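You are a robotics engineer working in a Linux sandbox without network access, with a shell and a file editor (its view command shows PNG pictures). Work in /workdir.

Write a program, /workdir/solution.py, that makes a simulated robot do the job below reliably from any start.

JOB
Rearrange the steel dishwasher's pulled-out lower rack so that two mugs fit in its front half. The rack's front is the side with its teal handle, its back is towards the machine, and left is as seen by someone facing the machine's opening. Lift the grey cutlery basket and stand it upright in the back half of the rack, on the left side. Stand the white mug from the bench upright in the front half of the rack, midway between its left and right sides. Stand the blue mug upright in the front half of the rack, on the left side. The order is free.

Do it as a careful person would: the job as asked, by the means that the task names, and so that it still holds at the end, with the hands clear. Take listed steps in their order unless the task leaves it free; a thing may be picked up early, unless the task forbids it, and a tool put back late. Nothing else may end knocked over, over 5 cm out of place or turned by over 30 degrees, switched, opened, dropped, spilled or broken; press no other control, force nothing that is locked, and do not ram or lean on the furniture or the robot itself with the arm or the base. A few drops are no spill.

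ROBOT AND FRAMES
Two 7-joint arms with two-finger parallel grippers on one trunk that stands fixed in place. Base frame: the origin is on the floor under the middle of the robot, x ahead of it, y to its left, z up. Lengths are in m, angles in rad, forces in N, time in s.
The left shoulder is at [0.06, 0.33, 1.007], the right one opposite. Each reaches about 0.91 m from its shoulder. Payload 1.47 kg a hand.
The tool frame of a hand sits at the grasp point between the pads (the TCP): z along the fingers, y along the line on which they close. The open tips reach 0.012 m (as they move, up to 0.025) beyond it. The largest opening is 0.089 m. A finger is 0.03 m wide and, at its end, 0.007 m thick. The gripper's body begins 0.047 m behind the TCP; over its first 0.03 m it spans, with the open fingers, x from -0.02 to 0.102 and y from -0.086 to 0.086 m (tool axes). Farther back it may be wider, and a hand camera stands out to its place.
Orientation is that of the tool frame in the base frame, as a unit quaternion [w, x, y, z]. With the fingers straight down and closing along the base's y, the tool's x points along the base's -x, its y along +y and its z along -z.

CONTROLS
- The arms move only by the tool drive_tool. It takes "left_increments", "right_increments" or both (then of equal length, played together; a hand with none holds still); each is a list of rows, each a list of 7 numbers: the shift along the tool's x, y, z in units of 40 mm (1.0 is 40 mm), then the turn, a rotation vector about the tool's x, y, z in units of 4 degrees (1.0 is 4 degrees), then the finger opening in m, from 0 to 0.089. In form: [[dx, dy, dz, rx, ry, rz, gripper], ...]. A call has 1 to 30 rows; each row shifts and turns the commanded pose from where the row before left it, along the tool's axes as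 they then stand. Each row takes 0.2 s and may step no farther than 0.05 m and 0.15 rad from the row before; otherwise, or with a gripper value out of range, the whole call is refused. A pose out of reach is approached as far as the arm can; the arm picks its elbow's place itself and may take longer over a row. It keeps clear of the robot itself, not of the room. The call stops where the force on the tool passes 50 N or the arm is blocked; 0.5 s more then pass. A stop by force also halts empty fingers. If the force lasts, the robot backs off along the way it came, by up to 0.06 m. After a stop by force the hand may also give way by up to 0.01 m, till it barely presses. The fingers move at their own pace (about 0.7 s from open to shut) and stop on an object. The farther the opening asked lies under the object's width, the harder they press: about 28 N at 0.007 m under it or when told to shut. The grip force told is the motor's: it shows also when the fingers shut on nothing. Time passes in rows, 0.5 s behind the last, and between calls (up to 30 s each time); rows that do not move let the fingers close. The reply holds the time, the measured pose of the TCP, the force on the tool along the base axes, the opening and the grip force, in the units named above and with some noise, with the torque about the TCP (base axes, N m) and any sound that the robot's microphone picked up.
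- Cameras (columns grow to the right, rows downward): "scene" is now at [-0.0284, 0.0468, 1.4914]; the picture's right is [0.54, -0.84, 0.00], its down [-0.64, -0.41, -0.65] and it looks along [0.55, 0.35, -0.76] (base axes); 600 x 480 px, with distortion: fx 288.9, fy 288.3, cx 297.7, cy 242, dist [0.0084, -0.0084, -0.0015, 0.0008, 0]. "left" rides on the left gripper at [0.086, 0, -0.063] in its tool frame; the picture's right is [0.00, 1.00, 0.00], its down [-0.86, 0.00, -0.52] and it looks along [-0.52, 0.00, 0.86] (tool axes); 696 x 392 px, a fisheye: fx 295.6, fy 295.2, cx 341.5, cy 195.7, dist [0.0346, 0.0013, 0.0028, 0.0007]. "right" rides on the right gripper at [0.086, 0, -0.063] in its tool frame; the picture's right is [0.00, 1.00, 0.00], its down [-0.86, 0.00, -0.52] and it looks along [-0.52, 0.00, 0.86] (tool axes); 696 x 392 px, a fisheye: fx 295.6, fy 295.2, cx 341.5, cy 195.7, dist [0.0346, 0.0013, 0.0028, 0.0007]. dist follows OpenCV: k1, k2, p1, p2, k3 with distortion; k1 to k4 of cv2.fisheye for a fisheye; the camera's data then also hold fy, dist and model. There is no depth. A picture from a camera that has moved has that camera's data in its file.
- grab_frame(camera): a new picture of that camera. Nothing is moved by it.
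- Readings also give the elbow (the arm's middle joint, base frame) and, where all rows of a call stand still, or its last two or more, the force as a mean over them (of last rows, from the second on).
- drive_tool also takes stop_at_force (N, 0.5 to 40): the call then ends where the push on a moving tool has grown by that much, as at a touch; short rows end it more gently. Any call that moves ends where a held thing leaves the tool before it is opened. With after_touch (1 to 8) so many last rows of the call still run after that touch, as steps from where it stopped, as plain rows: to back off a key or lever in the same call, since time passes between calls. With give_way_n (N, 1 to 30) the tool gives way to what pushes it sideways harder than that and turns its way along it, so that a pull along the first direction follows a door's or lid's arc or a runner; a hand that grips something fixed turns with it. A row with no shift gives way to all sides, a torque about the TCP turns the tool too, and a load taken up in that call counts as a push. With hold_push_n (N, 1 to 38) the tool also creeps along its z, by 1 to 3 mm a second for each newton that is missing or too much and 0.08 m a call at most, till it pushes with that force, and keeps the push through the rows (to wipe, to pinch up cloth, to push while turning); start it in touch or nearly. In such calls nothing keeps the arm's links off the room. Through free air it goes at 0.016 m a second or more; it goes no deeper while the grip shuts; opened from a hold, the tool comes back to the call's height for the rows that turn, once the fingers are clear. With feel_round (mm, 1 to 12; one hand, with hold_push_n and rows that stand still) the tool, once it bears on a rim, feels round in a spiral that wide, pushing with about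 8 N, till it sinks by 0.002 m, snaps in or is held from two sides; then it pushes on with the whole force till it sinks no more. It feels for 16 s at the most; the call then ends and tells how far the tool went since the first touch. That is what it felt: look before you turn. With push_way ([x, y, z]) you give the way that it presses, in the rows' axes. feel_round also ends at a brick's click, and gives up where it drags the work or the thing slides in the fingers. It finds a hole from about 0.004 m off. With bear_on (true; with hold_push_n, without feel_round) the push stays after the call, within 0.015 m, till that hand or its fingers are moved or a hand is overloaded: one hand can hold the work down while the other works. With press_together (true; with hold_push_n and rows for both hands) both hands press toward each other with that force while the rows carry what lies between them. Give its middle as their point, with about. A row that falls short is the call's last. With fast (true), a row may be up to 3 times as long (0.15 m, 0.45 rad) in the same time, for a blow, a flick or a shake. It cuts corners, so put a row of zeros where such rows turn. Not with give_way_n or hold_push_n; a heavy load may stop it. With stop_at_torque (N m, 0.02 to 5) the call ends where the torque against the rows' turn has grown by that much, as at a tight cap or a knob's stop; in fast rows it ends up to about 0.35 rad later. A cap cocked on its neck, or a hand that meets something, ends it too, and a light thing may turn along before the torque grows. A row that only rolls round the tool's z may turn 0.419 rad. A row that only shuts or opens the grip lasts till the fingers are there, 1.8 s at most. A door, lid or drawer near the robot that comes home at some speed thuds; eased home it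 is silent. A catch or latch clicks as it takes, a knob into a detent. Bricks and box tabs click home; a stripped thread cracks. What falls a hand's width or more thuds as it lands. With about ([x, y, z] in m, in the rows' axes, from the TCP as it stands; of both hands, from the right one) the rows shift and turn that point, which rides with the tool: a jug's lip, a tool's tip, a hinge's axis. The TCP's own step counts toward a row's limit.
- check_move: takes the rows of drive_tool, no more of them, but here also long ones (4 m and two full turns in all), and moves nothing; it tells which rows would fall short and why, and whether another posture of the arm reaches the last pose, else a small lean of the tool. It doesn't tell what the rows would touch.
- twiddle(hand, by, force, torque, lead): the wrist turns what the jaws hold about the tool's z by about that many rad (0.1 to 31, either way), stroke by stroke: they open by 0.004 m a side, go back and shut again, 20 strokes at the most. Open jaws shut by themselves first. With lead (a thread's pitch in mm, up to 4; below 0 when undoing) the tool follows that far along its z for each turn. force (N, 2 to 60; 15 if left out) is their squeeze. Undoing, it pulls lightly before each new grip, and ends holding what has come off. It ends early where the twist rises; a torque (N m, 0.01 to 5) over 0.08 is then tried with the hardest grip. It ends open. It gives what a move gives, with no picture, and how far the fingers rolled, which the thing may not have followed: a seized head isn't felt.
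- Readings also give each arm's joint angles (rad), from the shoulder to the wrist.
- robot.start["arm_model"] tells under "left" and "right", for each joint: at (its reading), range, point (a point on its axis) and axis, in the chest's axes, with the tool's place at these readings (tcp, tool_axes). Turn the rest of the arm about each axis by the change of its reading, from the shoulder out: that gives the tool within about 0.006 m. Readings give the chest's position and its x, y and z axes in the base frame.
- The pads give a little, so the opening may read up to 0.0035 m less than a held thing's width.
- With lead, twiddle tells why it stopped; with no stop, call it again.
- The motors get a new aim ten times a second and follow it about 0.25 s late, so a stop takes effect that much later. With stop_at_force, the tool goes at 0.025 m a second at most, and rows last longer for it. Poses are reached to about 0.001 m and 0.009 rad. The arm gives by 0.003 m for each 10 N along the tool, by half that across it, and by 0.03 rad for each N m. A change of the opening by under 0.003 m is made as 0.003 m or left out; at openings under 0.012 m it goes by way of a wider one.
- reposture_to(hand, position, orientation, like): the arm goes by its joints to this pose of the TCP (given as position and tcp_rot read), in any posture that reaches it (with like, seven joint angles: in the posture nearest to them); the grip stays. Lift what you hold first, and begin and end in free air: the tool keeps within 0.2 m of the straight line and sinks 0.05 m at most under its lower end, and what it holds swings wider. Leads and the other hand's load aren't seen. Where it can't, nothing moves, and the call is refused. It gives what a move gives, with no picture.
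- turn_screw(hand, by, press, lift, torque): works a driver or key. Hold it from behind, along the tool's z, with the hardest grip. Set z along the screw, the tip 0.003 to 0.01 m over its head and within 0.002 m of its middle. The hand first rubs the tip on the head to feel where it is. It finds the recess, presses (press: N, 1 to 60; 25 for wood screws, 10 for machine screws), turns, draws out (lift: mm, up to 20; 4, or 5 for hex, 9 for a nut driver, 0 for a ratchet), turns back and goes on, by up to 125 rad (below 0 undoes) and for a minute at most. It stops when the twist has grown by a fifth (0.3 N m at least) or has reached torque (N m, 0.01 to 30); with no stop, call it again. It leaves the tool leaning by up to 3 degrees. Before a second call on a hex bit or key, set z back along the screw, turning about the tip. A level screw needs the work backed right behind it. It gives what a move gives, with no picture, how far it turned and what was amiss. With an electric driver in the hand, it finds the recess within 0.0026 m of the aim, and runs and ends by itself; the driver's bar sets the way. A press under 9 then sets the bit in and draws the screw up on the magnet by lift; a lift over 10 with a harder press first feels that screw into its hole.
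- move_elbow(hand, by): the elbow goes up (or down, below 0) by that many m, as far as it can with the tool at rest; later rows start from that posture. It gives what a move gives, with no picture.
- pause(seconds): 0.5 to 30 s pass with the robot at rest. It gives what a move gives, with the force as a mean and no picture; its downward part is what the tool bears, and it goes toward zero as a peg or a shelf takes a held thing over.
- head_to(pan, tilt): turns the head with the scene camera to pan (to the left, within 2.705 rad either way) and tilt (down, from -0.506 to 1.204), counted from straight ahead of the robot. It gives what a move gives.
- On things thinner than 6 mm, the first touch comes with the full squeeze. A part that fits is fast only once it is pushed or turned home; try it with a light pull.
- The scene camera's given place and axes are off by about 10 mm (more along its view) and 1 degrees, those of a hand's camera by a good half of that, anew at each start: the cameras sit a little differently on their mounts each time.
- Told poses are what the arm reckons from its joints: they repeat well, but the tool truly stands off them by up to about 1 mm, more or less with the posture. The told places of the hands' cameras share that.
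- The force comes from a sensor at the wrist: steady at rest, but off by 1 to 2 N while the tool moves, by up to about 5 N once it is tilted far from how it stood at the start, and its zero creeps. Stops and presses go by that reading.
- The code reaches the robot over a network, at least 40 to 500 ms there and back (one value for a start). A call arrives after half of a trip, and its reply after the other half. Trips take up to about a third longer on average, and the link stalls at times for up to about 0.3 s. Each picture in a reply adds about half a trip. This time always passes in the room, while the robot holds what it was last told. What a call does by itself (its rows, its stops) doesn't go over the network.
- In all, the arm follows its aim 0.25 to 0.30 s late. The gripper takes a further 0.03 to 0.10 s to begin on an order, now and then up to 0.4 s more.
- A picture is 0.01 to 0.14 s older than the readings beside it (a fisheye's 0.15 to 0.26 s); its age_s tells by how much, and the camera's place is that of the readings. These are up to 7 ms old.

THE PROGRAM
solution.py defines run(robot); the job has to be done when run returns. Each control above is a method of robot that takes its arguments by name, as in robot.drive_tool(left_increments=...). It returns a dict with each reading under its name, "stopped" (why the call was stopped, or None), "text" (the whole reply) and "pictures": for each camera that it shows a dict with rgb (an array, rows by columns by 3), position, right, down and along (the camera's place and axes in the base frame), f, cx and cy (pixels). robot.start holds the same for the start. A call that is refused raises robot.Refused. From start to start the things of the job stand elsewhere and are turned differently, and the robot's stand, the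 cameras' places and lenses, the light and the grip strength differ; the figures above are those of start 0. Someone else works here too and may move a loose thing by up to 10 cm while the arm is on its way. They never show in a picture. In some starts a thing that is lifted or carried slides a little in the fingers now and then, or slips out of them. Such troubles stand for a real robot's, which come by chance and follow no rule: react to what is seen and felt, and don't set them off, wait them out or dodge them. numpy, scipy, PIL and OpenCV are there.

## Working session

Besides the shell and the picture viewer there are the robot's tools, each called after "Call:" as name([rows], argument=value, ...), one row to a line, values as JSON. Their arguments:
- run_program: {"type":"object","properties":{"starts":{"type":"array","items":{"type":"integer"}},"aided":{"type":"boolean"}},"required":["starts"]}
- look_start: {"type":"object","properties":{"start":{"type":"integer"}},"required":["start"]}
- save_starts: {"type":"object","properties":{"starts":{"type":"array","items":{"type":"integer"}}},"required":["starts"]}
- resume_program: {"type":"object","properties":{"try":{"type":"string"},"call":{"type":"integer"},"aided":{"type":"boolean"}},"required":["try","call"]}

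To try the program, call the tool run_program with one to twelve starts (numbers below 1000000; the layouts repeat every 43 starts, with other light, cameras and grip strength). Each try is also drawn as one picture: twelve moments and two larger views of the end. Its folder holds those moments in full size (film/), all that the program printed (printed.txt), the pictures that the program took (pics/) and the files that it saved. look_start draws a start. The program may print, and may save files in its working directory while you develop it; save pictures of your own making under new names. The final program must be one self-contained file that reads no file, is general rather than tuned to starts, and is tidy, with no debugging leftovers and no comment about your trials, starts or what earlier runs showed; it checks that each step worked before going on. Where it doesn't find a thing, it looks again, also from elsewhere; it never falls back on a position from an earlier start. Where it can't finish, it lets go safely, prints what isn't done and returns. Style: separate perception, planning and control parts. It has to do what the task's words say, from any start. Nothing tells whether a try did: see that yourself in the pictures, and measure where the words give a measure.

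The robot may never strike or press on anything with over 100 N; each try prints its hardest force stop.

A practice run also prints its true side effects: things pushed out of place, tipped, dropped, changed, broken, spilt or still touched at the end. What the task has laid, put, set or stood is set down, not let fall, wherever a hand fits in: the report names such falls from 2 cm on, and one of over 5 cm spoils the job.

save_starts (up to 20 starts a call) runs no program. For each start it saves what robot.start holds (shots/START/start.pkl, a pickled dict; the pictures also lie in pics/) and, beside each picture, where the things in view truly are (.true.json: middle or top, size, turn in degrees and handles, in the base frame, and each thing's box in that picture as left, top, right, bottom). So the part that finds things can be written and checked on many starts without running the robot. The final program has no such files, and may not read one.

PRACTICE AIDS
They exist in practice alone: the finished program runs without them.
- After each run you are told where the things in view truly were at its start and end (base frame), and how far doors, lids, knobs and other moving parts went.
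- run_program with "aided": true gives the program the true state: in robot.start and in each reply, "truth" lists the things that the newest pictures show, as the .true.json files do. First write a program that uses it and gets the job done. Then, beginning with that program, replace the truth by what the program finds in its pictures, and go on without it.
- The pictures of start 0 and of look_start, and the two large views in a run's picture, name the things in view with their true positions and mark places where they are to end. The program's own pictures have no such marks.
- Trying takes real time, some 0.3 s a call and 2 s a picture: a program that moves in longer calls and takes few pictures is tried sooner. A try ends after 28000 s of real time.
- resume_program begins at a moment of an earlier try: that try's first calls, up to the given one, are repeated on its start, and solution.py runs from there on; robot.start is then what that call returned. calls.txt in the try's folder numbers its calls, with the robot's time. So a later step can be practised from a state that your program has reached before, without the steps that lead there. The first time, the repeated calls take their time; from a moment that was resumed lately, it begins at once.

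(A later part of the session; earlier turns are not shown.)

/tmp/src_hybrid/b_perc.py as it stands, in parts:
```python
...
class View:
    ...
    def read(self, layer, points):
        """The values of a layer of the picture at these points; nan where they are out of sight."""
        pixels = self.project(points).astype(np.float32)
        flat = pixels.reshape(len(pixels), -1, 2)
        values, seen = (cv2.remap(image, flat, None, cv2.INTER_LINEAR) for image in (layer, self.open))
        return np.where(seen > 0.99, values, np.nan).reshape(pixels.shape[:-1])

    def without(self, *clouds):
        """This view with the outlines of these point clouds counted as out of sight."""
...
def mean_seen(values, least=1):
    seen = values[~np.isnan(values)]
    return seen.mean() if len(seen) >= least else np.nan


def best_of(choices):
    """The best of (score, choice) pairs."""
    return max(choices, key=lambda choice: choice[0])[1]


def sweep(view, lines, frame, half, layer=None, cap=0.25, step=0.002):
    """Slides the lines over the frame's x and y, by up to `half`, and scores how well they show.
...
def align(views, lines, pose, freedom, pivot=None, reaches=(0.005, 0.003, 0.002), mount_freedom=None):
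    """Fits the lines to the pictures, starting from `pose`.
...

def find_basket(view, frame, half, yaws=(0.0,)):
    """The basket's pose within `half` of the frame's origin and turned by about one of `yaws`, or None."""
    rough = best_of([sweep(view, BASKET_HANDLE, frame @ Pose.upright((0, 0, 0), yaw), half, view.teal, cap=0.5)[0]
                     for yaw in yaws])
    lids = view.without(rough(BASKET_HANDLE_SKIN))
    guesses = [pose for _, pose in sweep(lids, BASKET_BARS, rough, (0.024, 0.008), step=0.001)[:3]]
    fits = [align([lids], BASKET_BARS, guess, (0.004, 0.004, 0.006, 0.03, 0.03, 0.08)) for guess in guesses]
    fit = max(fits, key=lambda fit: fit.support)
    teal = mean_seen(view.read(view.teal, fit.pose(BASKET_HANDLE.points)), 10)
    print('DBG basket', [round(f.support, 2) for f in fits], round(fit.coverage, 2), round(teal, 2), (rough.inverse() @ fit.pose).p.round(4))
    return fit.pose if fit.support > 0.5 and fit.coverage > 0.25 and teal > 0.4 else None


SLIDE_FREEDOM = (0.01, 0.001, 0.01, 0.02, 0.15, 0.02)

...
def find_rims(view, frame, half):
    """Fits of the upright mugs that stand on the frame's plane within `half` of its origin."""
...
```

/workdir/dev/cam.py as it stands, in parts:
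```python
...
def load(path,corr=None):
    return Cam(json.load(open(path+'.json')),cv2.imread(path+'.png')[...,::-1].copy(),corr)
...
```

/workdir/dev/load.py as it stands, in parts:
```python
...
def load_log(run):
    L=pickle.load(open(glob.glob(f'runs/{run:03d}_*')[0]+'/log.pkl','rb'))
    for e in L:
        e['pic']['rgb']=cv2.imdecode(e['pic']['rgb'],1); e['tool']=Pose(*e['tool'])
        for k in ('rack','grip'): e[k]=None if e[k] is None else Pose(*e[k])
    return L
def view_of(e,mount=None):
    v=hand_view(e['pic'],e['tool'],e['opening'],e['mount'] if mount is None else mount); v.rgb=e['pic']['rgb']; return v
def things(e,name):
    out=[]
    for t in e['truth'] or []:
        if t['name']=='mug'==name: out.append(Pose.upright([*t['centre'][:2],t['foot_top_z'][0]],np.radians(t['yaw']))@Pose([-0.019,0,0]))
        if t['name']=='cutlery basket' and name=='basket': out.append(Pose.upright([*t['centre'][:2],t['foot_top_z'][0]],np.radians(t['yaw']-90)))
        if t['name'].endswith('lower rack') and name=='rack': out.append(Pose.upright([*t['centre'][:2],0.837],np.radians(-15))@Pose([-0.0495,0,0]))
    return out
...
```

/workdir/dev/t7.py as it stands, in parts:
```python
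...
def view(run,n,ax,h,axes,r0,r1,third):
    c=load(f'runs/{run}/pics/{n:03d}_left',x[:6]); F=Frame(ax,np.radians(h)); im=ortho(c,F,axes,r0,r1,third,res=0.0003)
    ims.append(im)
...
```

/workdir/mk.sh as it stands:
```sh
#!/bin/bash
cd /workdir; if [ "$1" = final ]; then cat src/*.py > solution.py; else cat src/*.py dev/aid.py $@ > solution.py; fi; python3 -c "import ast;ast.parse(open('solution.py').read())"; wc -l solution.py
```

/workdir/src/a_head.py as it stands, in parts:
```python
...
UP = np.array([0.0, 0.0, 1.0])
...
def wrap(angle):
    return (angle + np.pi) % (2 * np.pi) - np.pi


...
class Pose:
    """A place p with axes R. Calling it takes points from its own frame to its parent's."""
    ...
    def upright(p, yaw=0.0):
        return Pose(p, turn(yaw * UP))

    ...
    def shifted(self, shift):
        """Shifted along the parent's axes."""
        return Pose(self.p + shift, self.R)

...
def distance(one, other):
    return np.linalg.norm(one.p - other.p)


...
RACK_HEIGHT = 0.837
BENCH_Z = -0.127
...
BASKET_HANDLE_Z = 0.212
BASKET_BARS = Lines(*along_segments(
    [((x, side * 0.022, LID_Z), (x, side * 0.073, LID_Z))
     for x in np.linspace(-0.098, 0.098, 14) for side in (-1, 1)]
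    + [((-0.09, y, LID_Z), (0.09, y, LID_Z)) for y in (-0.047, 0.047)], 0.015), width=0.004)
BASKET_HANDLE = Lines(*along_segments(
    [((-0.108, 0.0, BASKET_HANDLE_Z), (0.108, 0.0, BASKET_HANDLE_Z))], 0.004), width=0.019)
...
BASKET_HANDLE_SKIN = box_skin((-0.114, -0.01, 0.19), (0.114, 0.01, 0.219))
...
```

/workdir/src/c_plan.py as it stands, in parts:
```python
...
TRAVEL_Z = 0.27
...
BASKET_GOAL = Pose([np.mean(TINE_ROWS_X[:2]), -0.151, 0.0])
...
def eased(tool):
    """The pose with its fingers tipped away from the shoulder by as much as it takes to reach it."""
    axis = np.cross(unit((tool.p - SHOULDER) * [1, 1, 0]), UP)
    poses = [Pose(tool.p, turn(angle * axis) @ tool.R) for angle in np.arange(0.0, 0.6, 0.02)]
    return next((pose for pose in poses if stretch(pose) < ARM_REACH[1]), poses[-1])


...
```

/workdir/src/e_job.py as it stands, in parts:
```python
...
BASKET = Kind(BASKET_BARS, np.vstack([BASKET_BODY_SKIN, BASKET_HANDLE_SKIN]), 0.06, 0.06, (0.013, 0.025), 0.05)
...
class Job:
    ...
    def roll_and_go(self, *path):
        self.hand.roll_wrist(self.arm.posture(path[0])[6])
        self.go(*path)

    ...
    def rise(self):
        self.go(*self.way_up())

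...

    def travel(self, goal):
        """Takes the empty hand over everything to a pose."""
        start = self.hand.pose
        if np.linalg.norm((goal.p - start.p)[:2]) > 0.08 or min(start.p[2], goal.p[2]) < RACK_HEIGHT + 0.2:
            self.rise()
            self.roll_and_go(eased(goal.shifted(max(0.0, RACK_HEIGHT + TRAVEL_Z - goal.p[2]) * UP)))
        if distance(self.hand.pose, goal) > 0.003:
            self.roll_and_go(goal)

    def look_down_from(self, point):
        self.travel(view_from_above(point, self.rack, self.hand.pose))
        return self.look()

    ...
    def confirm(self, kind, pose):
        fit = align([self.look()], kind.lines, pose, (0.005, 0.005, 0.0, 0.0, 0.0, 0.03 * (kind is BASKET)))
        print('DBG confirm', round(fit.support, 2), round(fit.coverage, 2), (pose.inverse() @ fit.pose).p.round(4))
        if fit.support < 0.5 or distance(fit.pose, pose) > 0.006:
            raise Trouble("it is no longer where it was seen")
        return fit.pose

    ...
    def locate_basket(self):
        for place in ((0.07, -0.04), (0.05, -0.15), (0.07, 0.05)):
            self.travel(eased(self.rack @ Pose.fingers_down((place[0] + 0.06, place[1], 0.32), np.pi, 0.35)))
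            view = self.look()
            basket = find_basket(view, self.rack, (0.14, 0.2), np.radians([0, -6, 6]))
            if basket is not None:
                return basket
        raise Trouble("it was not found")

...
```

View /workdir/v/a.png

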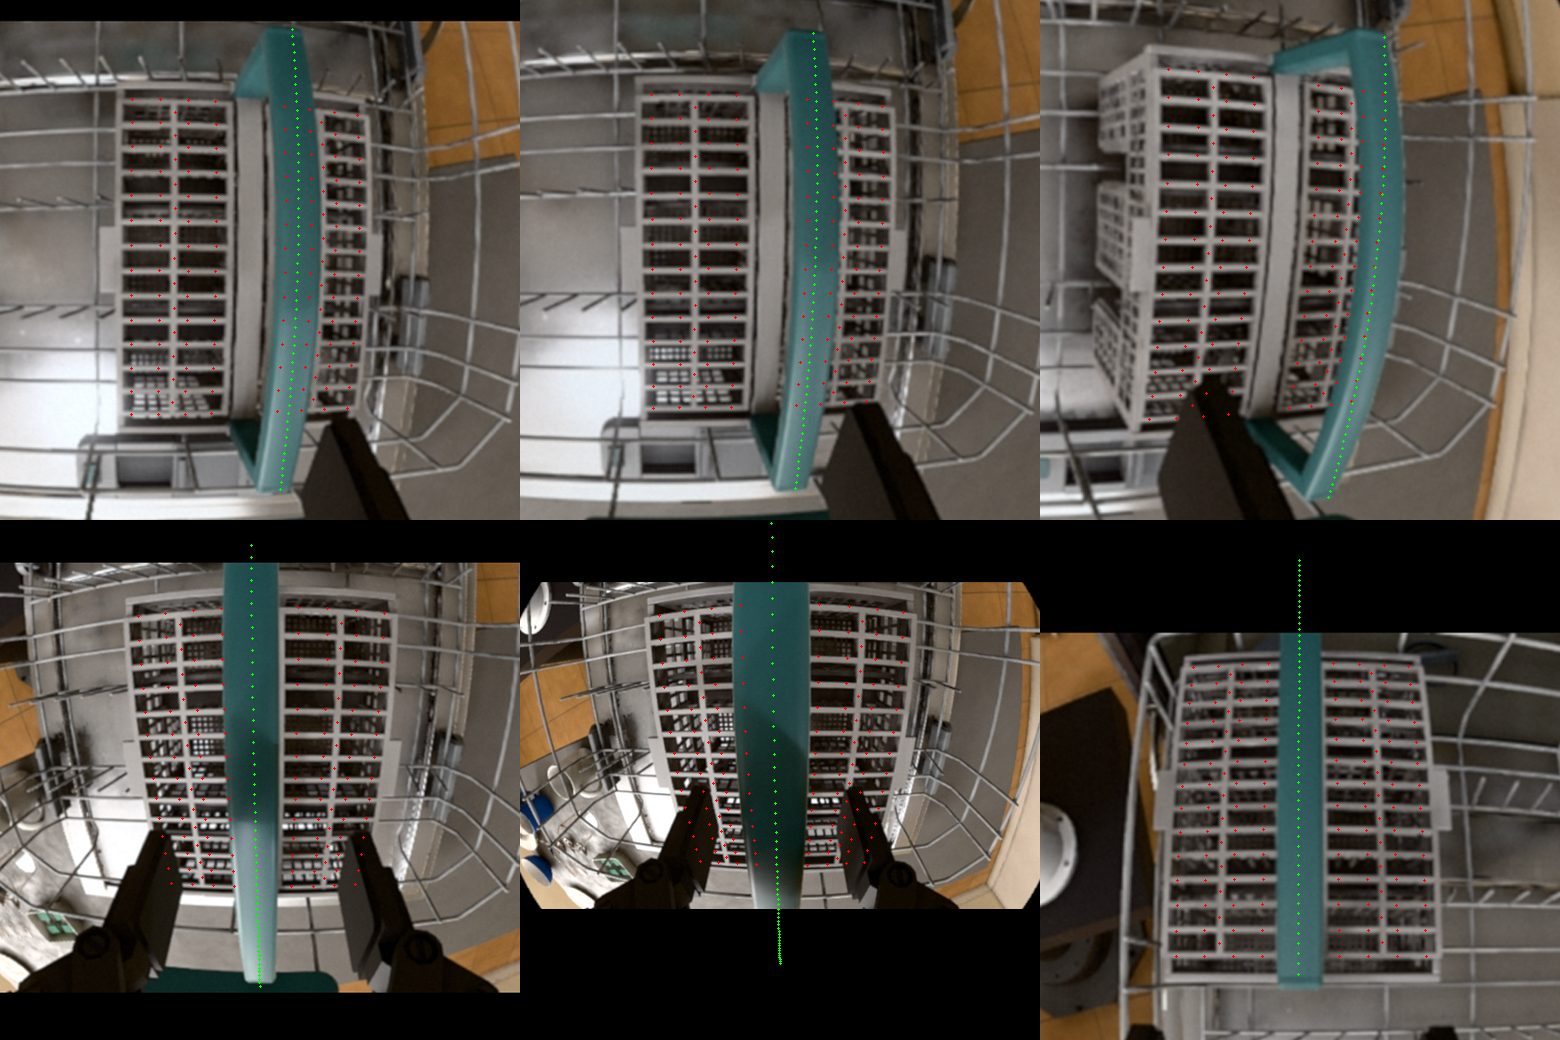

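```bash
cd /workdir && python3 - <<'EOF'
import re
p='src/b_perc.py'; s=open(p).read()
a=s.index('def find_basket'); b=s.index('SLIDE_FREEDOM')
s=s[:a]+'''def handle_match(view, basket):
    """How well the teal handle ends where it should. The lid's bars alone look alike when shifted by one."""
    within, beyond = (view.read(view.teal, basket(np.outer(np.r_[xs, -xs], [1, 0, 0]) + BASKET_HANDLE_Z * UP))
                      for xs in (np.arange(0.092, 0.109, 0.002), np.arange(0.116, 0.133, 0.002)))
    return np.nan_to_num(mean_seen(np.minimum(within, 0.5)) - mean_seen(np.minimum(beyond, 0.5))) * 2


def find_basket(view, frame, half, yaws=(0.0,)):
    """The basket's pose within `half` of the frame's origin and turned by about one of `yaws`, or None."""
    guesses = []
    for yaw in yaws:
        rough = best_of(sweep(view, BASKET_HANDLE, frame @ Pose.upright((0, 0, 0), yaw), half, view.teal, cap=0.5))
        lids = view.without(rough(BASKET_HANDLE_SKIN))
        guesses += [(score + 0.2 * handle_match(view, pose), pose)
                    for score, pose in sweep(lids, BASKET_BARS, rough, (0.032, 0.014), step=0.001)[:4]]
    guess = best_of(guesses)
    fit = align([view.without(guess(BASKET_HANDLE_SKIN))], BASKET_BARS, guess, (0.004, 0.004, 0.003, 0.01, 0.01, 0.08))
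    teal = mean_seen(view.read(view.teal, fit.pose(BASKET_HANDLE.points)), 10)
    print('DBG basket', sorted((round(s, 2) for s, _ in guesses), reverse=True)[:4], round(fit.support, 2), round(fit.coverage, 2), round(teal, 2), round(handle_match(view, fit.pose), 2))
    return fit.pose if fit.support > 0.6 and fit.coverage > 0.25 and teal > 0.4 else None


'''+s[b:]
open(p,'w').write(s)
p='src/e_job.py'; s=open(p).read()
s=s.replace('''        if distance(self.hand.pose, goal) > 0.003:
            self.roll_and_go(goal)
''','''        self.roll_and_go(goal)
''')
s=s.replace("(0.005, 0.005, 0.0, 0.0, 0.0, 0.03 * (kind is BASKET))","(0.005, 0.005, 0.002, 0.0, 0.0, 0.03 * (kind is BASKET))")
open(p,'w').write(s)
EOF
cat > dev/t19.py <<'EOF'
exec(open('dev/load.py').read())
L=load_log(14)
for i in (0,1,3,4,5,6,11):
    e=L[i]; v=view_of(e,L[5]['mount']); b=things(e,'basket')[0]; rack=L[5]['rack']
    t=time.time()
    f=find_basket(v,rack,(0.14,0.2),np.radians([0,-4,4])) if i!=11 else find_basket(v,rack@BASKET_GOAL,(0.03,0.07))
    print(i,None if f is None else ((f.p-b.p)*1000).round(1), None if f is None else np.degrees([wrap(2*(f.yaw-b.yaw))/2,f.tilt]).round(1),round(time.time()-t,2))
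for i in (12,13,14,16,17,52,58):
    e=L[i]; v=view_of(e); print(i); find_rims(v,e['rack']@Pose([0.25,-0.5,BENCH_Z]) if i<58 else e['rack'],(0.3,0.34))
EOF
python3 dev/t19.py | sed 's/np.float[0-9]*//g'
```

```text
DBG basket [(0.72), (0.58), (0.43), (0.4)] 1.0 0.6 0.98 1.0
0 [ 1.8  2.1 -1.5] [-0.4  0.8] 0.12
DBG basket [(0.17), (0.13), (0.13), (0.12)] 0.31 0.49 0.1 0.5
1 None None 0.12
DBG basket [(0.86), (0.76), (0.59), (0.57)] 1.0 0.67 1.0 0.76
3 [ 2.  -1.4 -2.2] [-0.2  0.3] 0.12
DBG basket [(0.84), (0.7), (0.6), (0.55)] 0.99 0.67 1.0 0.75
4 [ 3.9 -1.1 -2.2] [-0.1  0.7] 0.13
DBG basket [(0.58), (0.48), (0.44), (0.43)] 1.0 0.41 1.0 1.0
5 [ 4.2  0.1 -2.7] [-0.3  0.6] 0.13
DBG basket [(0.63), (0.6), (0.59), (0.58)] 0.98 0.78 0.86 0.0
6 [ 1.  -1.2  0.4] [-0.2  0.5] 0.13
DBG basket [(1.01), (0.9), (0.72), (0.7)] 0.99 0.9 1.0 0.95
11 [ 2.4 -0.4 -1. ] [-0.4  0.9] 0.05
12
DBG rim [0.428 0.294 0.71 ] 0.84 1.0 1.0 0.0
DBG rim [ 0.502 -0.001  0.71 ] 0.56 0.86 0.77 0.7
13
DBG rim [0.427 0.292 0.71 ] 0.8 1.0 1.0 nan
DBG rim [ 0.501 -0.002  0.71 ] 0.38 1.0 0.5 0.72
DBG rim [0.28  0.096 0.71 ] 0.16 0.3 0.62 0.0
14
DBG rim [ 0.5   -0.001  0.71 ] 0.82 0.94 1.0 0.74
DBG rim [0.427 0.293 0.71 ] 0.81 1.0 1.0 nan
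16
DBG rim [0.502 0.    0.71 ] 0.71 0.9 1.0 nan
DBG rim [0.428 0.295 0.71 ] 0.41 1.0 0.5 0.0
DBG rim [0.567 0.183 0.71 ] 0.17 0.93 0.29 0.0
DBG rim [0.264 0.329 0.71 ] 0.17 0.19 1.0 0.0
DBG rim [ 0.278 -0.004  0.71 ] 0.17 0.32 0.85 0.0
17
DBG rim [0.501 0.    0.71 ] 0.72 1.0 1.0 nan
DBG rim [0.149 0.267 0.71 ] 0.24 0.23 1.0 0.0
DBG rim [0.427 0.294 0.71 ] 0.23 0.92 0.25 0.0
DBG rim [0.136 0.26  0.71 ] 0.18 0.19 1.0 0.0
DBG rim [0.138 0.292 0.71 ] 0.16 0.19 0.9 0.0
DBG rim [0.303 0.203 0.71 ] 0.16 0.17 1.0 0.0
52
DBG rim [0.501 0.    0.71 ] 0.75 1.0 1.0 nan
DBG rim [0.428 0.294 0.71 ] 0.52 1.0 0.65 0.0
DBG rim [0.149 0.269 0.71 ] 0.22 0.23 1.0 0.0
DBG rim [ 0.352 -0.004  0.71 ] 0.21 0.5 0.62 0.0
DBG rim [0.566 0.183 0.71 ] 0.18 0.81 0.33 0.0
DBG rim [0.136 0.26  0.71 ] 0.18 0.21 1.0 0.0
58
DBG rim [0.466 0.551 0.837] 0.73 0.96 1.0 nan
DBG rim [0.449 0.375 0.837] 0.16 0.41 0.46 0.0
DBG rim [0.563 0.55  0.837] 0.15 0.34 0.79 0.0
DBG rim [0.286 0.57  0.837] 0.15 0.27 1.0 0.0
```

```bash
cd /workdir && python3 - <<'EOF'
p='src/e_job.py'; s=open(p).read()
old=s[s.index("    def travel(self, goal):"):s.index("    def look_down_from")]
new='''    def travel(self, goal):
        """Takes the empty hand over everything to a pose."""
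        start, path = self.hand.pose, [goal]
        if np.linalg.norm((goal.p - start.p)[:2]) > 0.08 or min(start.p[2], goal.p[2]) < RACK_HEIGHT + 0.2:
            self.rise()
            if goal.p[2] < RACK_HEIGHT + TRAVEL_Z - 0.005:
                path.insert(0, eased(goal.shifted((RACK_HEIGHT + TRAVEL_Z - goal.p[2]) * UP)))
        self.roll_and_go(*path)

'''
s=s.replace(old,new).replace("np.radians([0, -6, 6])","np.radians([0, -4, 4])")
open(p,'w').write(s)
EOF
./mk.sh
```

```text
1204 solution.py
```

Call:
run_program(starts=[1,2], aided=true)

```text
start 1: the program ran to its end; ended at 268 s after 164 calls; force stops 0; side effects: none; picture: runs/015_start1/film.png
truly, at the start (base frame, m): cutlery basket middle [0.414, 0.754, 0.946], turned 75.0 degrees; lower rack back left spot top [0.174, 0.628, 0.837], turned 75.0 degrees; mug middle [0.44, 0.307, 0.757], turned 44.0 degrees; lower rack front middle spot top [0.407, 0.727, 0.837], turned 75.0 degrees; mug middle [0.483, 0.003, 0.757], turned 176.0 degrees; lower rack front left spot top [0.367, 0.577, 0.837], turned 75.0 degrees; left basket lid middle [0.401, 0.707, 0.965], turned to -0.0 degrees (shut 0.0, open 86.0); right basket lid middle [0.426, 0.801, 0.965], turned to -0.0 degrees (shut 0.0, open 86.0); steel dishwasher lower rack middle [0.358, 0.74, 0.88], slid to 0.525 (shut 0.0, open 0.525); steel dishwasher upper rack middle [-0.155, 0.826, 1.185], slid to 0.0 (shut 0.0, open 0.44); steel dishwasher door middle [0.384, 0.733, 0.764], turned to 90.0 degrees (shut 0.0, open 90.0); steel dishwasher salt cap middle [-0.067, 0.677, 0.778], turned 90.0 degrees
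truly, at the end (base frame, m): cutlery basket middle [0.173, 0.632, 0.946], turned 75.0 degrees; mug middle [0.503, 0.719, 0.884], turned 73.0 degrees; lower rack front middle spot top [0.407, 0.727, 0.837], turned 75.0 degrees; mug middle [0.455, 0.536, 0.884], turned -100.0 degrees; lower rack front left spot top [0.367, 0.577, 0.837], turned 75.0 degrees; steel dishwasher cover release key middle [0.598, 0.585, 0.812], slid to -0.0 (shut 0.0, open 0.002); steel dishwasher lower rack middle [0.358, 0.74, 0.88], slid to 0.5248 (shut 0.0, open 0.525); left basket lid middle [0.16, 0.585, 0.965], turned to -0.0 degrees (shut 0.0, open 86.0); right basket lid middle [0.186, 0.679, 0.965], turned to -0.0 degrees (shut 0.0, open 86.0); steel dishwasher tablet cover middle [0.628, 0.697, 0.814], slid to 0.066 (shut 0.0, open 0.066); steel dishwasher door middle [0.384, 0.733, 0.764], turned to 90.0 degrees (shut 0.0, open 90.0)
truly, parts that move: left basket lid turns from 0 (shut) to 86 (open) degrees: -0 at the start, -0 to -0 on the way, -0 at the end; right basket lid turns from 0 (shut) to 86 (open) degrees: -0 at the start, -0 to -0 on the way, -0 at the end; steel dishwasher lower rack slides from 0 (shut) to 525 (open) mm: 525 at the start, 524.8 to 525 on the way, 524.8 at the end; steel dishwasher upper rack slides from 0 (shut) to 440 (open) mm: 0 at the start, 0 to 0 on the way, 0 at the end; steel dishwasher door turns from 0 (shut) to 90 (open) degrees: 90 at the start, 90 to 90 on the way, 90 at the end; steel dishwasher cover release key slides from 0 (shut) to 2 (open) mm: -0 at the start, -0 to -0 on the way, -0 at the end; steel dishwasher tablet cover slides from 0 (shut) to 66 (open) mm: 66 at the start, 66 to 66 on the way, 66 at the end
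), np.float64(0.42), np.float64(0.36), np.float64(0.82), np.float64(0.75)] 0.48
DBG track 0.6 0.19 [0.0004 0.     0.    ]
ERR held mug [-0.5 -2.   5.4] yaw 2.2 tilt 1.3 1
GRIP [-0.0345  0.      0.0825] 178.1
DBG lowered True [-0.0001 -0.0014  0.0044] 1.3
LOOK 18 inspect_mug<g 181.5 q [0.017, 0.284, -0.581, 1.316, -0.239, 1.511, 1.389] w 0.0245
DBG rim [0.499 0.7   0.837] 0.73 1.0 1.0 nan
DBG handle white 0.34 72.0
ERR inspect mug [ 1.6 -0.9  0. ] yaw -1.0 tilt 0.0 0
LOOK 19 locate_mug<move_mug 197.5 q [0.75, -0.152, 0.03, 1.812, -0.384, 1.588, 1.838] w 0.0245
DBG rim [ 0.502 -0.     0.71 ] 0.81 0.98 1.0 0.72
LOOK 20 inspect_mug<g 202.7 q [0.885, 0.302, 0.023, 1.546, -0.405, 1.396, 1.874] w 0.0245
DBG rim [0.502 0.    0.71 ] 0.82 1.0 1.0 nan
DBG handle blue 0.45 176.0
ERR inspect mug [-0.4 -1.3  0. ] yaw 0.0 tilt 0.0 0
LOOK 21 confirm<g<take 215.9 q [0.6, 0.461, -0.003, 1.726, 0.002, 0.958, 2.269] w 0.0343
DBG confirm 1.0 0.83 [-0.0004  0.0003  0.0014]
ERR confirm mug [ 0.  -1.6  1.4] yaw 0.0 tilt 0.0 0
LOOK 22 confirm<g<take 220.4 q [0.606, 0.572, -0.007, 1.765, 0.007, 0.805, 2.276] w 0.0343
DBG confirm 0.73 0.62 [-0.0004 -0.      0.0008]
ERR confirm mug [ 0.4 -1.6  2.2] yaw 0.0 tilt 0.0 0
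LOOK 23 review_hold<g<move_mug 243.2 q [-0.932, -0.079, 0.291, 1.794, 0.028, 1.428, 2.41] w 0.0077
DBG held [np.float64(0.91), np.float64(0.52), np.float64(0.42), np.float64(0.87), np.float64(0.58)] 0.48
DBG track 0.69 0.42 [-0.0011  0.      0.    ]
ERR held mug [-0.7 -2.1  4.2] yaw -4.3 tilt 1.2 1
GRIP [-0.0352 -0.0076  0.0853] 178.9
LOOK 24 review_hold<g<lower 246.1 q [-0.902, -0.037, 0.309, 1.925, 0.026, 1.236, 2.464] w 0.0077
DBG held [np.float64(1.0), np.float64(1.0), np.float64(0.33), np.float64(1.0), np.float64(1.0)] 0.48
DBG track 0.62 0.32 [ 0.0003 -0.      0.    ]
ERR held mug [ 2.  -3.1  4.5] yaw -4.7 tilt 0.7 2
GRIP [-0.0354 -0.0083  0.0855] 179.6
LOOK 25 review_hold<g<lower 252.3 q [-0.869, 0.065, 0.3, 2.096, -0.014, 0.977, 2.494] w 0.008
DBG held [np.float64(1.0), np.float64(0.65), np.float64(0.25), np.float64(0.91), np.float64(0.58)] 0.48
DBG track 0.43 0.2 [0.0005 0.     0.    ]
ERR held mug [ 3.7 -0.3  4.5] yaw -4.3 tilt 1.7 1
GRIP [-0.035  -0.0086  0.0834] 178.5
DBG lowered True [0.0007 0.0029 0.0035] 1.7
LOOK 26 inspect_mug<g 267.6 q [0.068, 0.141, -0.3, 1.414, -0.321, 1.766, 2.007] w 0.0245
DBG rim [0.459 0.553 0.837] 0.81 1.0 1.0 nan
DBG handle blue 0.44 258.0
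ERR inspect mug [ 1.2 -2.   0. ] yaw -2.0 tilt 0.0 0
standing: ['basket', 'white', 'blue']

start 2: the program ran to its end; ended at 423 s after 275 calls; force stops 0; side effects: mug was let fall 2 cm into its place; picture: runs/015_start2/film.png
truly, at the start (base frame, m): cutlery basket middle [0.414, 0.754, 0.946], turned 75.0 degrees; lower rack back left spot top [0.173, 0.628, 0.837], turned 75.0 degrees; mug middle [0.431, 0.233, 0.757], turned -147.0 degrees; mug middle [0.48, -0.021, 0.757], turned 90.0 degrees; lower rack front left spot top [0.367, 0.577, 0.837], turned 75.0 degrees; left basket lid middle [0.401, 0.707, 0.965], turned to -0.0 degrees (shut 0.0, open 86.0); steel dishwasher lower rack middle [0.357, 0.74, 0.88], slid to 0.525 (shut 0.0, open 0.525); right basket lid middle [0.426, 0.801, 0.965], turned to -0.0 degrees (shut 0.0, open 86.0); steel dishwasher cover release key middle [0.597, 0.585, 0.812], slid to -0.0 (shut 0.0, open 0.002); used tumbler middle [0.565, 0.176, 0.756], turned 90.0 degrees; steel dishwasher door middle [0.384, 0.733, 0.764], turned to 90.0 degrees (shut 0.0, open 90.0); steel dishwasher tablet cover middle [0.627, 0.697, 0.814], slid to 0.066 (shut 0.0, open 0.066); spoon middle [0.707, -0.004, 0.719], turned 177.0 degrees; spoon middle [0.713, -0.064, 0.719], turned -178.0 degrees; teaspoon middle [0.713, 0.051, 0.717], turned -176.0 degrees
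truly, at the end (base frame, m): cutlery basket middle [0.171, 0.634, 0.946], turned 75.0 degrees; mug middle [0.51, 0.718, 0.884], turned 72.0 degrees; lower rack front middle spot top [0.406, 0.727, 0.837], turned 75.0 degrees; mug middle [0.561, -0.036, 0.757], turned 95.0 degrees; lower rack front left spot top [0.367, 0.577, 0.837], turned 75.0 degrees; steel dishwasher cover release key middle [0.597, 0.585, 0.812], slid to -0.0 (shut 0.0, open 0.002); left basket lid middle [0.159, 0.587, 0.965], turned to -0.0 degrees (shut 0.0, open 86.0); steel dishwasher lower rack middle [0.357, 0.74, 0.88], slid to 0.525 (shut 0.0, open 0.525); right basket lid middle [0.184, 0.681, 0.965], turned to -0.0 degrees (shut 0.0, open 86.0); steel dishwasher tablet cover middle [0.627, 0.697, 0.814], slid to 0.066 (shut 0.0, open 0.066); steel dishwasher door middle [0.384, 0.733, 0.764], turned to 90.0 degrees (shut 0.0, open 90.0)
truly, parts that move: left basket lid turns from 0 (shut) to 86 (open) degrees: -0 at the start, -0 to -0 on the way, -0 at the end; steel dishwasher lower rack slides from 0 (shut) to 525 (open) mm: 525 at the start, 525 to 525 on the way, 525 at the end; right basket lid turns from 0 (shut) to 86 (open) degrees: -0 at the start, -0 to -0 on the way, -0 at the end; steel dishwasher cover release key slides from 0 (shut) to 2 (open) mm: -0 at the start, -0 to -0 on the way, -0 at the end; steel dishwasher door turns from 0 (shut) to 90 (open) degrees: 90 at the start, 90 to 90 on the way, 90 at the end; steel dishwasher tablet cover slides from 0 (shut) to 66 (open) mm: 66 at the start, 66 to 66 on the way, 66 at the end; steel dishwasher upper rack slides from 0 (shut) to 440 (open) mm: 0 at the start, 0 to 0 on the way, 0 at the end
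 30 confirm<g<take 256.6 q [0.682, 0.768, 0.012, 1.222, -0.007, 1.15, 0.833] w 0.0345
DBG confirm 1.0 0.83 [0.0001 0.0014 0.0002]
ERR confirm mug [-1.8 -0.4  0.2] yaw 0.0 tilt 0.0 0
LOOK 31 confirm<g<take 260.6 q [0.688, 0.843, 0.009, 1.304, -0.014, 0.993, 0.841] w 0.0345
DBG confirm 0.88 0.54 [ 0.     -0.0007  0.0022]
ERR confirm mug [-1.2 -0.4  2.4] yaw 0.0 tilt 0.0 0
blue: a move was refused: it found no way there; nothing moved
LOOK 32 inspect_mug<g 293.9 q [-0.506, -0.145, 0.3, 1.765, -0.356, 1.508, 1.559] w 0.0244
ERR inspect mug None
LOOK 33 locate_mug<move_mug 303.6 q [0.667, -0.155, 0.099, 1.815, -0.374, 1.578, 1.833] w 0.0244
DBG rim [ 0.565 -0.057  0.71 ] 0.74 1.0 1.0 0.76
DBG rim [0.566 0.179 0.71 ] 0.17 0.44 1.0 0.0
DBG rim [0.281 0.578 0.71 ] 0.17 0.53 0.4 0.0
LOOK 34 inspect_mug<g 311.3 q [0.86, 0.424, 0.019, 1.405, -0.426, 1.271, 1.52] w 0.0244
DBG rim [ 0.564 -0.056  0.71 ] 0.77 1.0 1.0 nan
DBG handle blue 0.46 90.0
ERR inspect mug [ 0.2 -1.3  0. ] yaw 0.0 tilt 0.0 0
LOOK 35 confirm<g<take 320.4 q [0.684, 0.77, 0.009, 1.22, -0.007, 1.15, 0.869] w 0.0345
DBG confirm 1.0 0.83 [ 0.0012  0.0017 -0.0001]
ERR confirm mug [-1.5 -0.1 -0.1] yaw 0.0 tilt 0.0 0
LOOK 36 confirm<g<take 324.4 q [0.684, 0.843, 0.009, 1.304, -0.007, 0.993, 0.871] w 0.0345
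DBG confirm 0.88 0.54 [-0.0012 -0.0004  0.0026]
ERR confirm mug [-1.  -1.3  2.5] yaw 0.0 tilt 0.0 0
blue: a move was refused: it found no way there; nothing moved
LOOK 37 inspect_mug<g 357.1 q [-0.499, -0.145, 0.293, 1.765, -0.354, 1.504, 1.559] w 0.0244
ERR inspect mug None
LOOK 38 locate_mug<move_mug 367.3 q [0.682, -0.154, 0.086, 1.817, -0.375, 1.574, 1.831] w 0.0244
DBG rim [ 0.564 -0.056  0.71 ] 0.77 0.98 1.0 0.76
LOOK 39 inspect_mug<g 376.4 q [0.859, 0.422, 0.023, 1.401, -0.422, 1.274, 1.522] w 0.0244
DBG rim [ 0.563 -0.056  0.71 ] 0.73 1.0 1.0 nan
DBG handle blue 0.46 92.0
ERR inspect mug [-0.1 -1.8  0. ] yaw 0.0 tilt 0.0 0
LOOK 40 confirm<g<take 385.5 q [0.684, 0.77, 0.009, 1.22, -0.007, 1.157, 0.899] w 0.0345
DBG confirm 1.0 0.83 [ 0.0013  0.0017 -0.0008]
ERR confirm mug [-1.8 -0.6 -0.8] yaw 0.0 tilt 0.0 0
LOOK 41 confirm<g<take 389.6 q [0.682, 0.84, 0.009, 1.311, -0.005, 0.984, 0.908] w 0.0345
DBG confirm 0.92 0.54 [-0.0011 -0.0007  0.0028]
ERR confirm mug [-1.1 -1.7  2.1] yaw 0.0 tilt 0.0 0
blue: a move was refused: it found no way there; nothing moved
LOOK 42 inspect_mug<g 422.2 q [-0.524, -0.147, 0.316, 1.766, -0.353, 1.503, 1.559] w 0.0244
ERR inspect mug None
standing: ['basket', 'white']
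```

```bash
cd /workdir; sed 's/np.float64//g' runs/015_start2/printed.txt | cut -c1-170 | head -130
```

```text
DBG spot 0.5 0.53
LOOK 0 find_rack<g<run 20.5 q [-1.438, -0.339, 0.628, 1.789, 0.199, 1.628, -1.077] w 0.0888
LOOK 1 find_rack<g<run 24.7 q [-1.405, -0.272, 0.632, 1.742, 0.159, 1.621, 0.543] w 0.0888
LOOK 2 find_rack<g<run 33.1 q [-0.932, 0.0, 0.45, 1.511, -0.241, 1.883, 2.37] w 0.0888
LOOK 3 find_rack<g<run 43.1 q [-0.18, 0.497, -0.667, 0.948, -0.049, 1.972, 2.068] w 0.0888
DBG survey [(0.56), (0.36), (0.32)]
ERR survey rack [ 2.4 -0.7  0. ] yaw -0.0 tilt 0.0 None
mount [0.0041 0.002  0.0047 0.0063 0.0043 0.0023]
LOOK 4 locate_basket<g<move_basket 45.9 q [-0.208, 0.456, -0.67, 0.97, -0.037, 1.96, 2.019] w 0.0888
DBG basket [np.float32(0.85), np.float32(0.69), np.float32(0.61), np.float32(0.54)] 0.99 0.67 0.99 0.73
ERR locate basket [ 2.7 -0.1 -2.2] yaw -89.9 tilt 0.3 0
LOOK 5 confirm<g<take 49.8 q [-0.297, 0.438, -0.728, 1.227, 0.127, 1.634, 1.901] w 0.06
DBG confirm 0.98 0.88 [ 0.001  -0.0006  0.0017]
ERR confirm basket [ 3.5 -0.8 -0.4] yaw -90.0 tilt 0.3 0
LOOK 6 confirm<g<take 53.8 q [-0.257, 0.415, -0.724, 1.401, 0.115, 1.482, 1.92] w 0.06
DBG confirm 0.85 0.72 [ 0.0004 -0.0001  0.0007]
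ERR confirm basket [ 3.8 -1.   0.3] yaw -90.0 tilt 0.3 0
LOOK 7 review_hold<g<move_basket 58.1 q [-0.059, 0.113, -0.716, 1.475, -0.07, 1.667, 2.1] w 0.0184
DBG held [(0.92), (0.92), (0.48), (0.9), (0.46)] 0.63
DBG track 0.8 0.19 [0.0003 0.     0.    ]
ERR held basket [ 2.  -0.5  1.2] yaw -90.1 tilt 0.5 0
GRIP [-0.0011 -0.0005  0.198 ] 170.9
LOOK 8 review_hold<g<lower 71.6 q [-2.023, -0.651, 0.613, 2.046, 0.199, 1.621, 1.384] w 0.0184
DBG held [(0.92), (0.92), (0.42), (0.9), (0.92)] 0.63
DBG track 0.65 0.37 [-0.0013  0.      0.    ]
ERR held basket [ 2.4 -0.3  2.3] yaw -90.0 tilt 0.3 1
GRIP [-0.0015 -0.0004  0.1978] 171.0
LOOK 9 review_hold<g<lower 76.7 q [-1.977, -0.695, 0.663, 2.318, 0.244, 1.386, 1.403] w 0.0184
DBG held [(0.92), (0.92), (0.46), (0.91), (0.31)] 0.63
DBG track 0.64 0.4 [0.0008 0.     0.    ]
ERR held basket [ 2.3 -0.1  0.4] yaw -90.1 tilt 0.7 0
GRIP [-0.0012 -0.0005  0.1983] 171.2
DBG lowered True [-0.0022  0.001   0.0004] 0.7
LOOK 10 check_basket<check<run 89.5 q [-0.834, -0.063, 0.309, 1.663, -0.426, 1.953, 2.276] w 0.0596
DBG basket [np.float32(1.03), np.float32(0.9), np.float32(0.73), np.float32(0.68)] 1.0 0.9 1.0 1.0
LOOK 11 locate_mug<move_mug 100.8 q [0.735, 0.11, -0.026, 1.485, -0.304, 1.808, 2.246] w 0.0596
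DBG rim [0.447 0.242 0.71 ] 0.84 1.0 1.0 nan
DBG rim [ 0.48  -0.042  0.71 ] 0.72 1.0 1.0 0.72
DBG rim [0.568 0.176 0.71 ] 0.17 0.46 1.0 0.0
LOOK 12 inspect_mug<g 105.2 q [0.618, 0.003, -0.101, 1.894, -0.305, 1.51, 2.321] w 0.0596
DBG rim [0.447 0.241 0.71 ] 0.81 1.0 1.0 nan
DBG handle white 0.44 214.0
ERR inspect mug [-0.3 -2.1  0. ] yaw 1.0 tilt 0.0 0
LOOK 13 confirm<g<take 119.5 q [0.168, -0.009, -0.003, 2.368, -0.003, 0.784, -0.813] w 0.0336
DBG confirm 0.95 0.83 [-0.0004 -0.0028  0.0019]
ERR confirm mug [-1.6  0.4  1.9] yaw 1.0 tilt 0.0 0
LOOK 14 confirm<g<take 123.6 q [0.161, 0.143, -0.005, 2.428, 0.009, 0.569, -0.824] w 0.0336
DBG confirm 0.96 0.58 [-0.      0.0009  0.0012]
ERR confirm mug [-1.  -0.4  3.1] yaw 1.0 tilt 0.0 0
LOOK 15 review_hold<g<move_mug 147.4 q [-0.141, 0.211, -0.66, 1.501, 0.126, 1.473, 2.084] w 0.0076
DBG held [(0.88), (0.68), (0.36), (0.83), (0.68)] 0.5
DBG track 0.69 0.36 [0.0008 0.     0.    ]
ERR held mug [ 0.9 -0.4  5.7] yaw 3.1 tilt 0.9 2
GRIP [-0.0347  0.001   0.0838] 179.2
LOOK 16 review_hold<g<lower 149.7 q [-0.122, 0.255, -0.634, 1.625, 0.154, 1.297, 2.103] w 0.0076
DBG held [(0.78), (0.61), (0.33), (0.83), (0.83)] 0.48
DBG track 0.68 0.25 [-0.  0.  0.]
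ERR held mug [ 0.  -0.9  5.3] yaw 3.2 tilt 0.8 1
GRIP [-0.0344 -0.0002  0.0834] 178.4
LOOK 17 review_hold<g<lower 154.1 q [-0.124, 0.305, -0.611, 1.756, 0.204, 1.112, 2.084] w 0.0076
DBG held [(0.74), (0.5), (0.39), (0.78), (0.62)] 0.48
DBG track 0.59 0.2 [0.0001 0.     0.    ]
ERR held mug [ 2.2 -2.   5.8] yaw 4.3 tilt 1.3 1
GRIP [-0.0338  0.0006  0.0829] 178.5
DBG lowered True [ 0.0077 -0.001   0.0348] 1.3
LOOK 18 review_hold<g<lower 156.5 q [-0.12, 0.274, -0.621, 1.651, 0.175, 1.241, 2.105] w 0.0076
DBG held [(0.83), (0.61), (0.42), (0.78), (0.71)] 0.48
DBG track 0.65 0.23 [-0.0001  0.      0.    ]
ERR held mug [ 0.6 -3.7  6.3] yaw 4.4 tilt 1.7 1
GRIP [-0.0336 -0.0003  0.0813] 177.4
LOOK 19 review_hold<g<lower 160.4 q [-0.11, 0.298, -0.613, 1.765, 0.169, 1.093, 2.093] w 0.0076
DBG held [(0.83), (0.46), (0.43), (0.87), (0.83)] 0.48
DBG track 0.63 0.2 [0.0001 0.     0.    ]
ERR held mug [-1.4 -1.5  5.9] yaw 3.7 tilt 0.5 1
GRIP [-0.0333 -0.0013  0.0818] 177.4
DBG lowered True [0.0046 0.0007 0.0379] 0.5
LOOK 20 review_hold<g<lower 163.0 q [-0.106, 0.271, -0.623, 1.662, 0.141, 1.222, 2.112] w 0.0076
DBG held [(0.83), (0.43), (0.44), (0.78), (0.7)] 0.48
DBG track 0.63 0.24 [-0.0002  0.      0.    ]
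ERR held mug [-1.  -3.2  6.2] yaw 3.9 tilt 0.5 1
GRIP [-0.033  -0.0008  0.0806] 177.0
LOOK 21 review_hold<g<lower 166.7 q [-0.105, 0.298, -0.613, 1.765, 0.159, 1.091, 2.114] w 0.0076
DBG held [(0.83), (0.52), (0.33), (0.87), (0.79)] 0.48
DBG track 0.68 0.2 [0.0004 0.     0.    ]
ERR held mug [-3.4 -1.7  6.2] yaw 4.5 tilt 1.2 1
GRIP [-0.0328 -0.0016  0.0811] 177.3
DBG lowered True [0.0035 0.0003 0.0392] 1.2
white: it would not stand at its place
LOOK 22 inspect_mug<g 180.9 q [0.042, 0.176, -0.567, 1.454, -0.288, 1.412, 1.257] w 0.0244
DBG rim [0.507 0.699 0.837] 0.69 1.0 1.0 nan
DBG handle white 0.31 70.0
ERR inspect mug [ 2.9 -0.9  0. ] yaw -2.0 tilt 0.0 0
LOOK 23 locate_mug<move_mug 193.9 q [0.747, -0.152, 0.026, 1.813, -0.384, 1.583, 1.834] w 0.0244
DBG rim [ 0.481 -0.041  0.71 ] 0.67 1.0 0.77 0.74
DBG rim [0.281 0.578 0.71 ] 0.18 0.5 0.42 0.0
DBG rim [0.271 0.396 0.71 ] 0.17 0.23 1.0 0.0
LOOK 24 inspect_mug<g 198.8 q [0.972, 0.29, 0.012, 1.573, -0.412, 1.349, 1.792] w 0.0244
DBG rim [ 0.48  -0.041  0.71 ] 0.84 1.0 1.0 nan
DBG handle blue 0.46 90.0
ERR inspect mug [ 0.  -0.9  0. ] yaw 0.0 tilt 0.0 0
LOOK 25 confirm<g<take 210.0 q [0.742, 0.499, 0.026, 1.663, -0.016, 0.984, 0.946] w 0.0345
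DBG confirm 1.0 0.83 [-0.0001  0.0013  0.0014]
ERR confirm mug [-1.3 -1.   1.4] yaw 0.0 tilt 0.0 0
LOOK 26 confirm<g<take 214.0 q [0.74, 0.595, 0.026, 1.728, -0.019, 0.813, 0.948] w 0.0345
DBG confirm 0.2 0.62 [-0.0009 -0.0107 -0.0009]
blue: it is no longer where it was seen
LOOK 27 inspect_mug<g 230.9 q [-0.518, -0.148, 0.311, 1.768, -0.353, 1.501, 1.557] w 0.0345
ERR inspect mug None
LOOK 28 locate_mug<move_mug 240.6 q [0.675, -0.148, 0.094, 1.808, -0.375, 1.585, 1.831] w 0.0345
DBG rim [ 0.566 -0.057  0.71 ] 0.73 1.0 1.0 0.77
DBG rim [0.281 0.577 0.71 ] 0.16 0.45 0.42 0.0
DBG rim [0.295 0.096 0.71 ] 0.16 0.58 0.5 0.0
LOOK 29 inspect_mug<g 248.0 q [0.852, 0.429, 0.031, 1.393, -0.431, 1.278, 1.524] w 0.0345
DBG rim [ 0.565 -0.056  0.71 ] 0.7 1.0 1.0 nan
DBG handle blue 0.46 88.0
ERR inspect mug [-0.4 -0.6  0. ] yaw 0.0 tilt 0.0 0
LOOK 30 confirm<g<take 256.6 q [0.682, 0.768, 0.012, 1.222, -0.007, 1.15, 0.833] w 0.0345
DBG confirm 1.0 0.83 [0.0001 0.0014 0.0002]
ERR confirm mug [-1.8 -0.4  0.2] yaw 0.0 tilt 0.0 0
LOOK 31 confirm<g<take 260.6 q [0.688, 0.843, 0.009, 1.304, -0.014, 0.993, 0.841] w 0.0345
DBG confirm 0.88 0.54 [ 0.     -0.0007  0.0022]
ERR confirm mug [-1.2 -0.4  2.4] yaw 0.0 tilt 0.0 0
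blue: a move was refused: it found no way there; nothing moved
LOOK 32 inspect_mug<g 293.9 q [-0.506, -0.145, 0.3, 1.765, -0.356, 1.508, 1.559] w 0.0244
ERR inspect mug None
LOOK 33 locate_mug<move_mug 303.6 q [0.667, -0.155, 0.099, 1.815, -0.374, 1.578, 1.833] w 0.0244
DBG rim [ 0.565 -0.057  0.71 ] 0.74 1.0 1.0 0.76
DBG rim [0.566 0.179 0.71 ] 0.17 0.44 1.0 0.0
DBG rim [0.281 0.578 0.71 ] 0.17 0.53 0.4 0.0
LOOK 34 inspect_mug<g 311.3 q [0.86, 0.424, 0.019, 1.405, -0.426, 1.271, 1.52] w 0.0244
```

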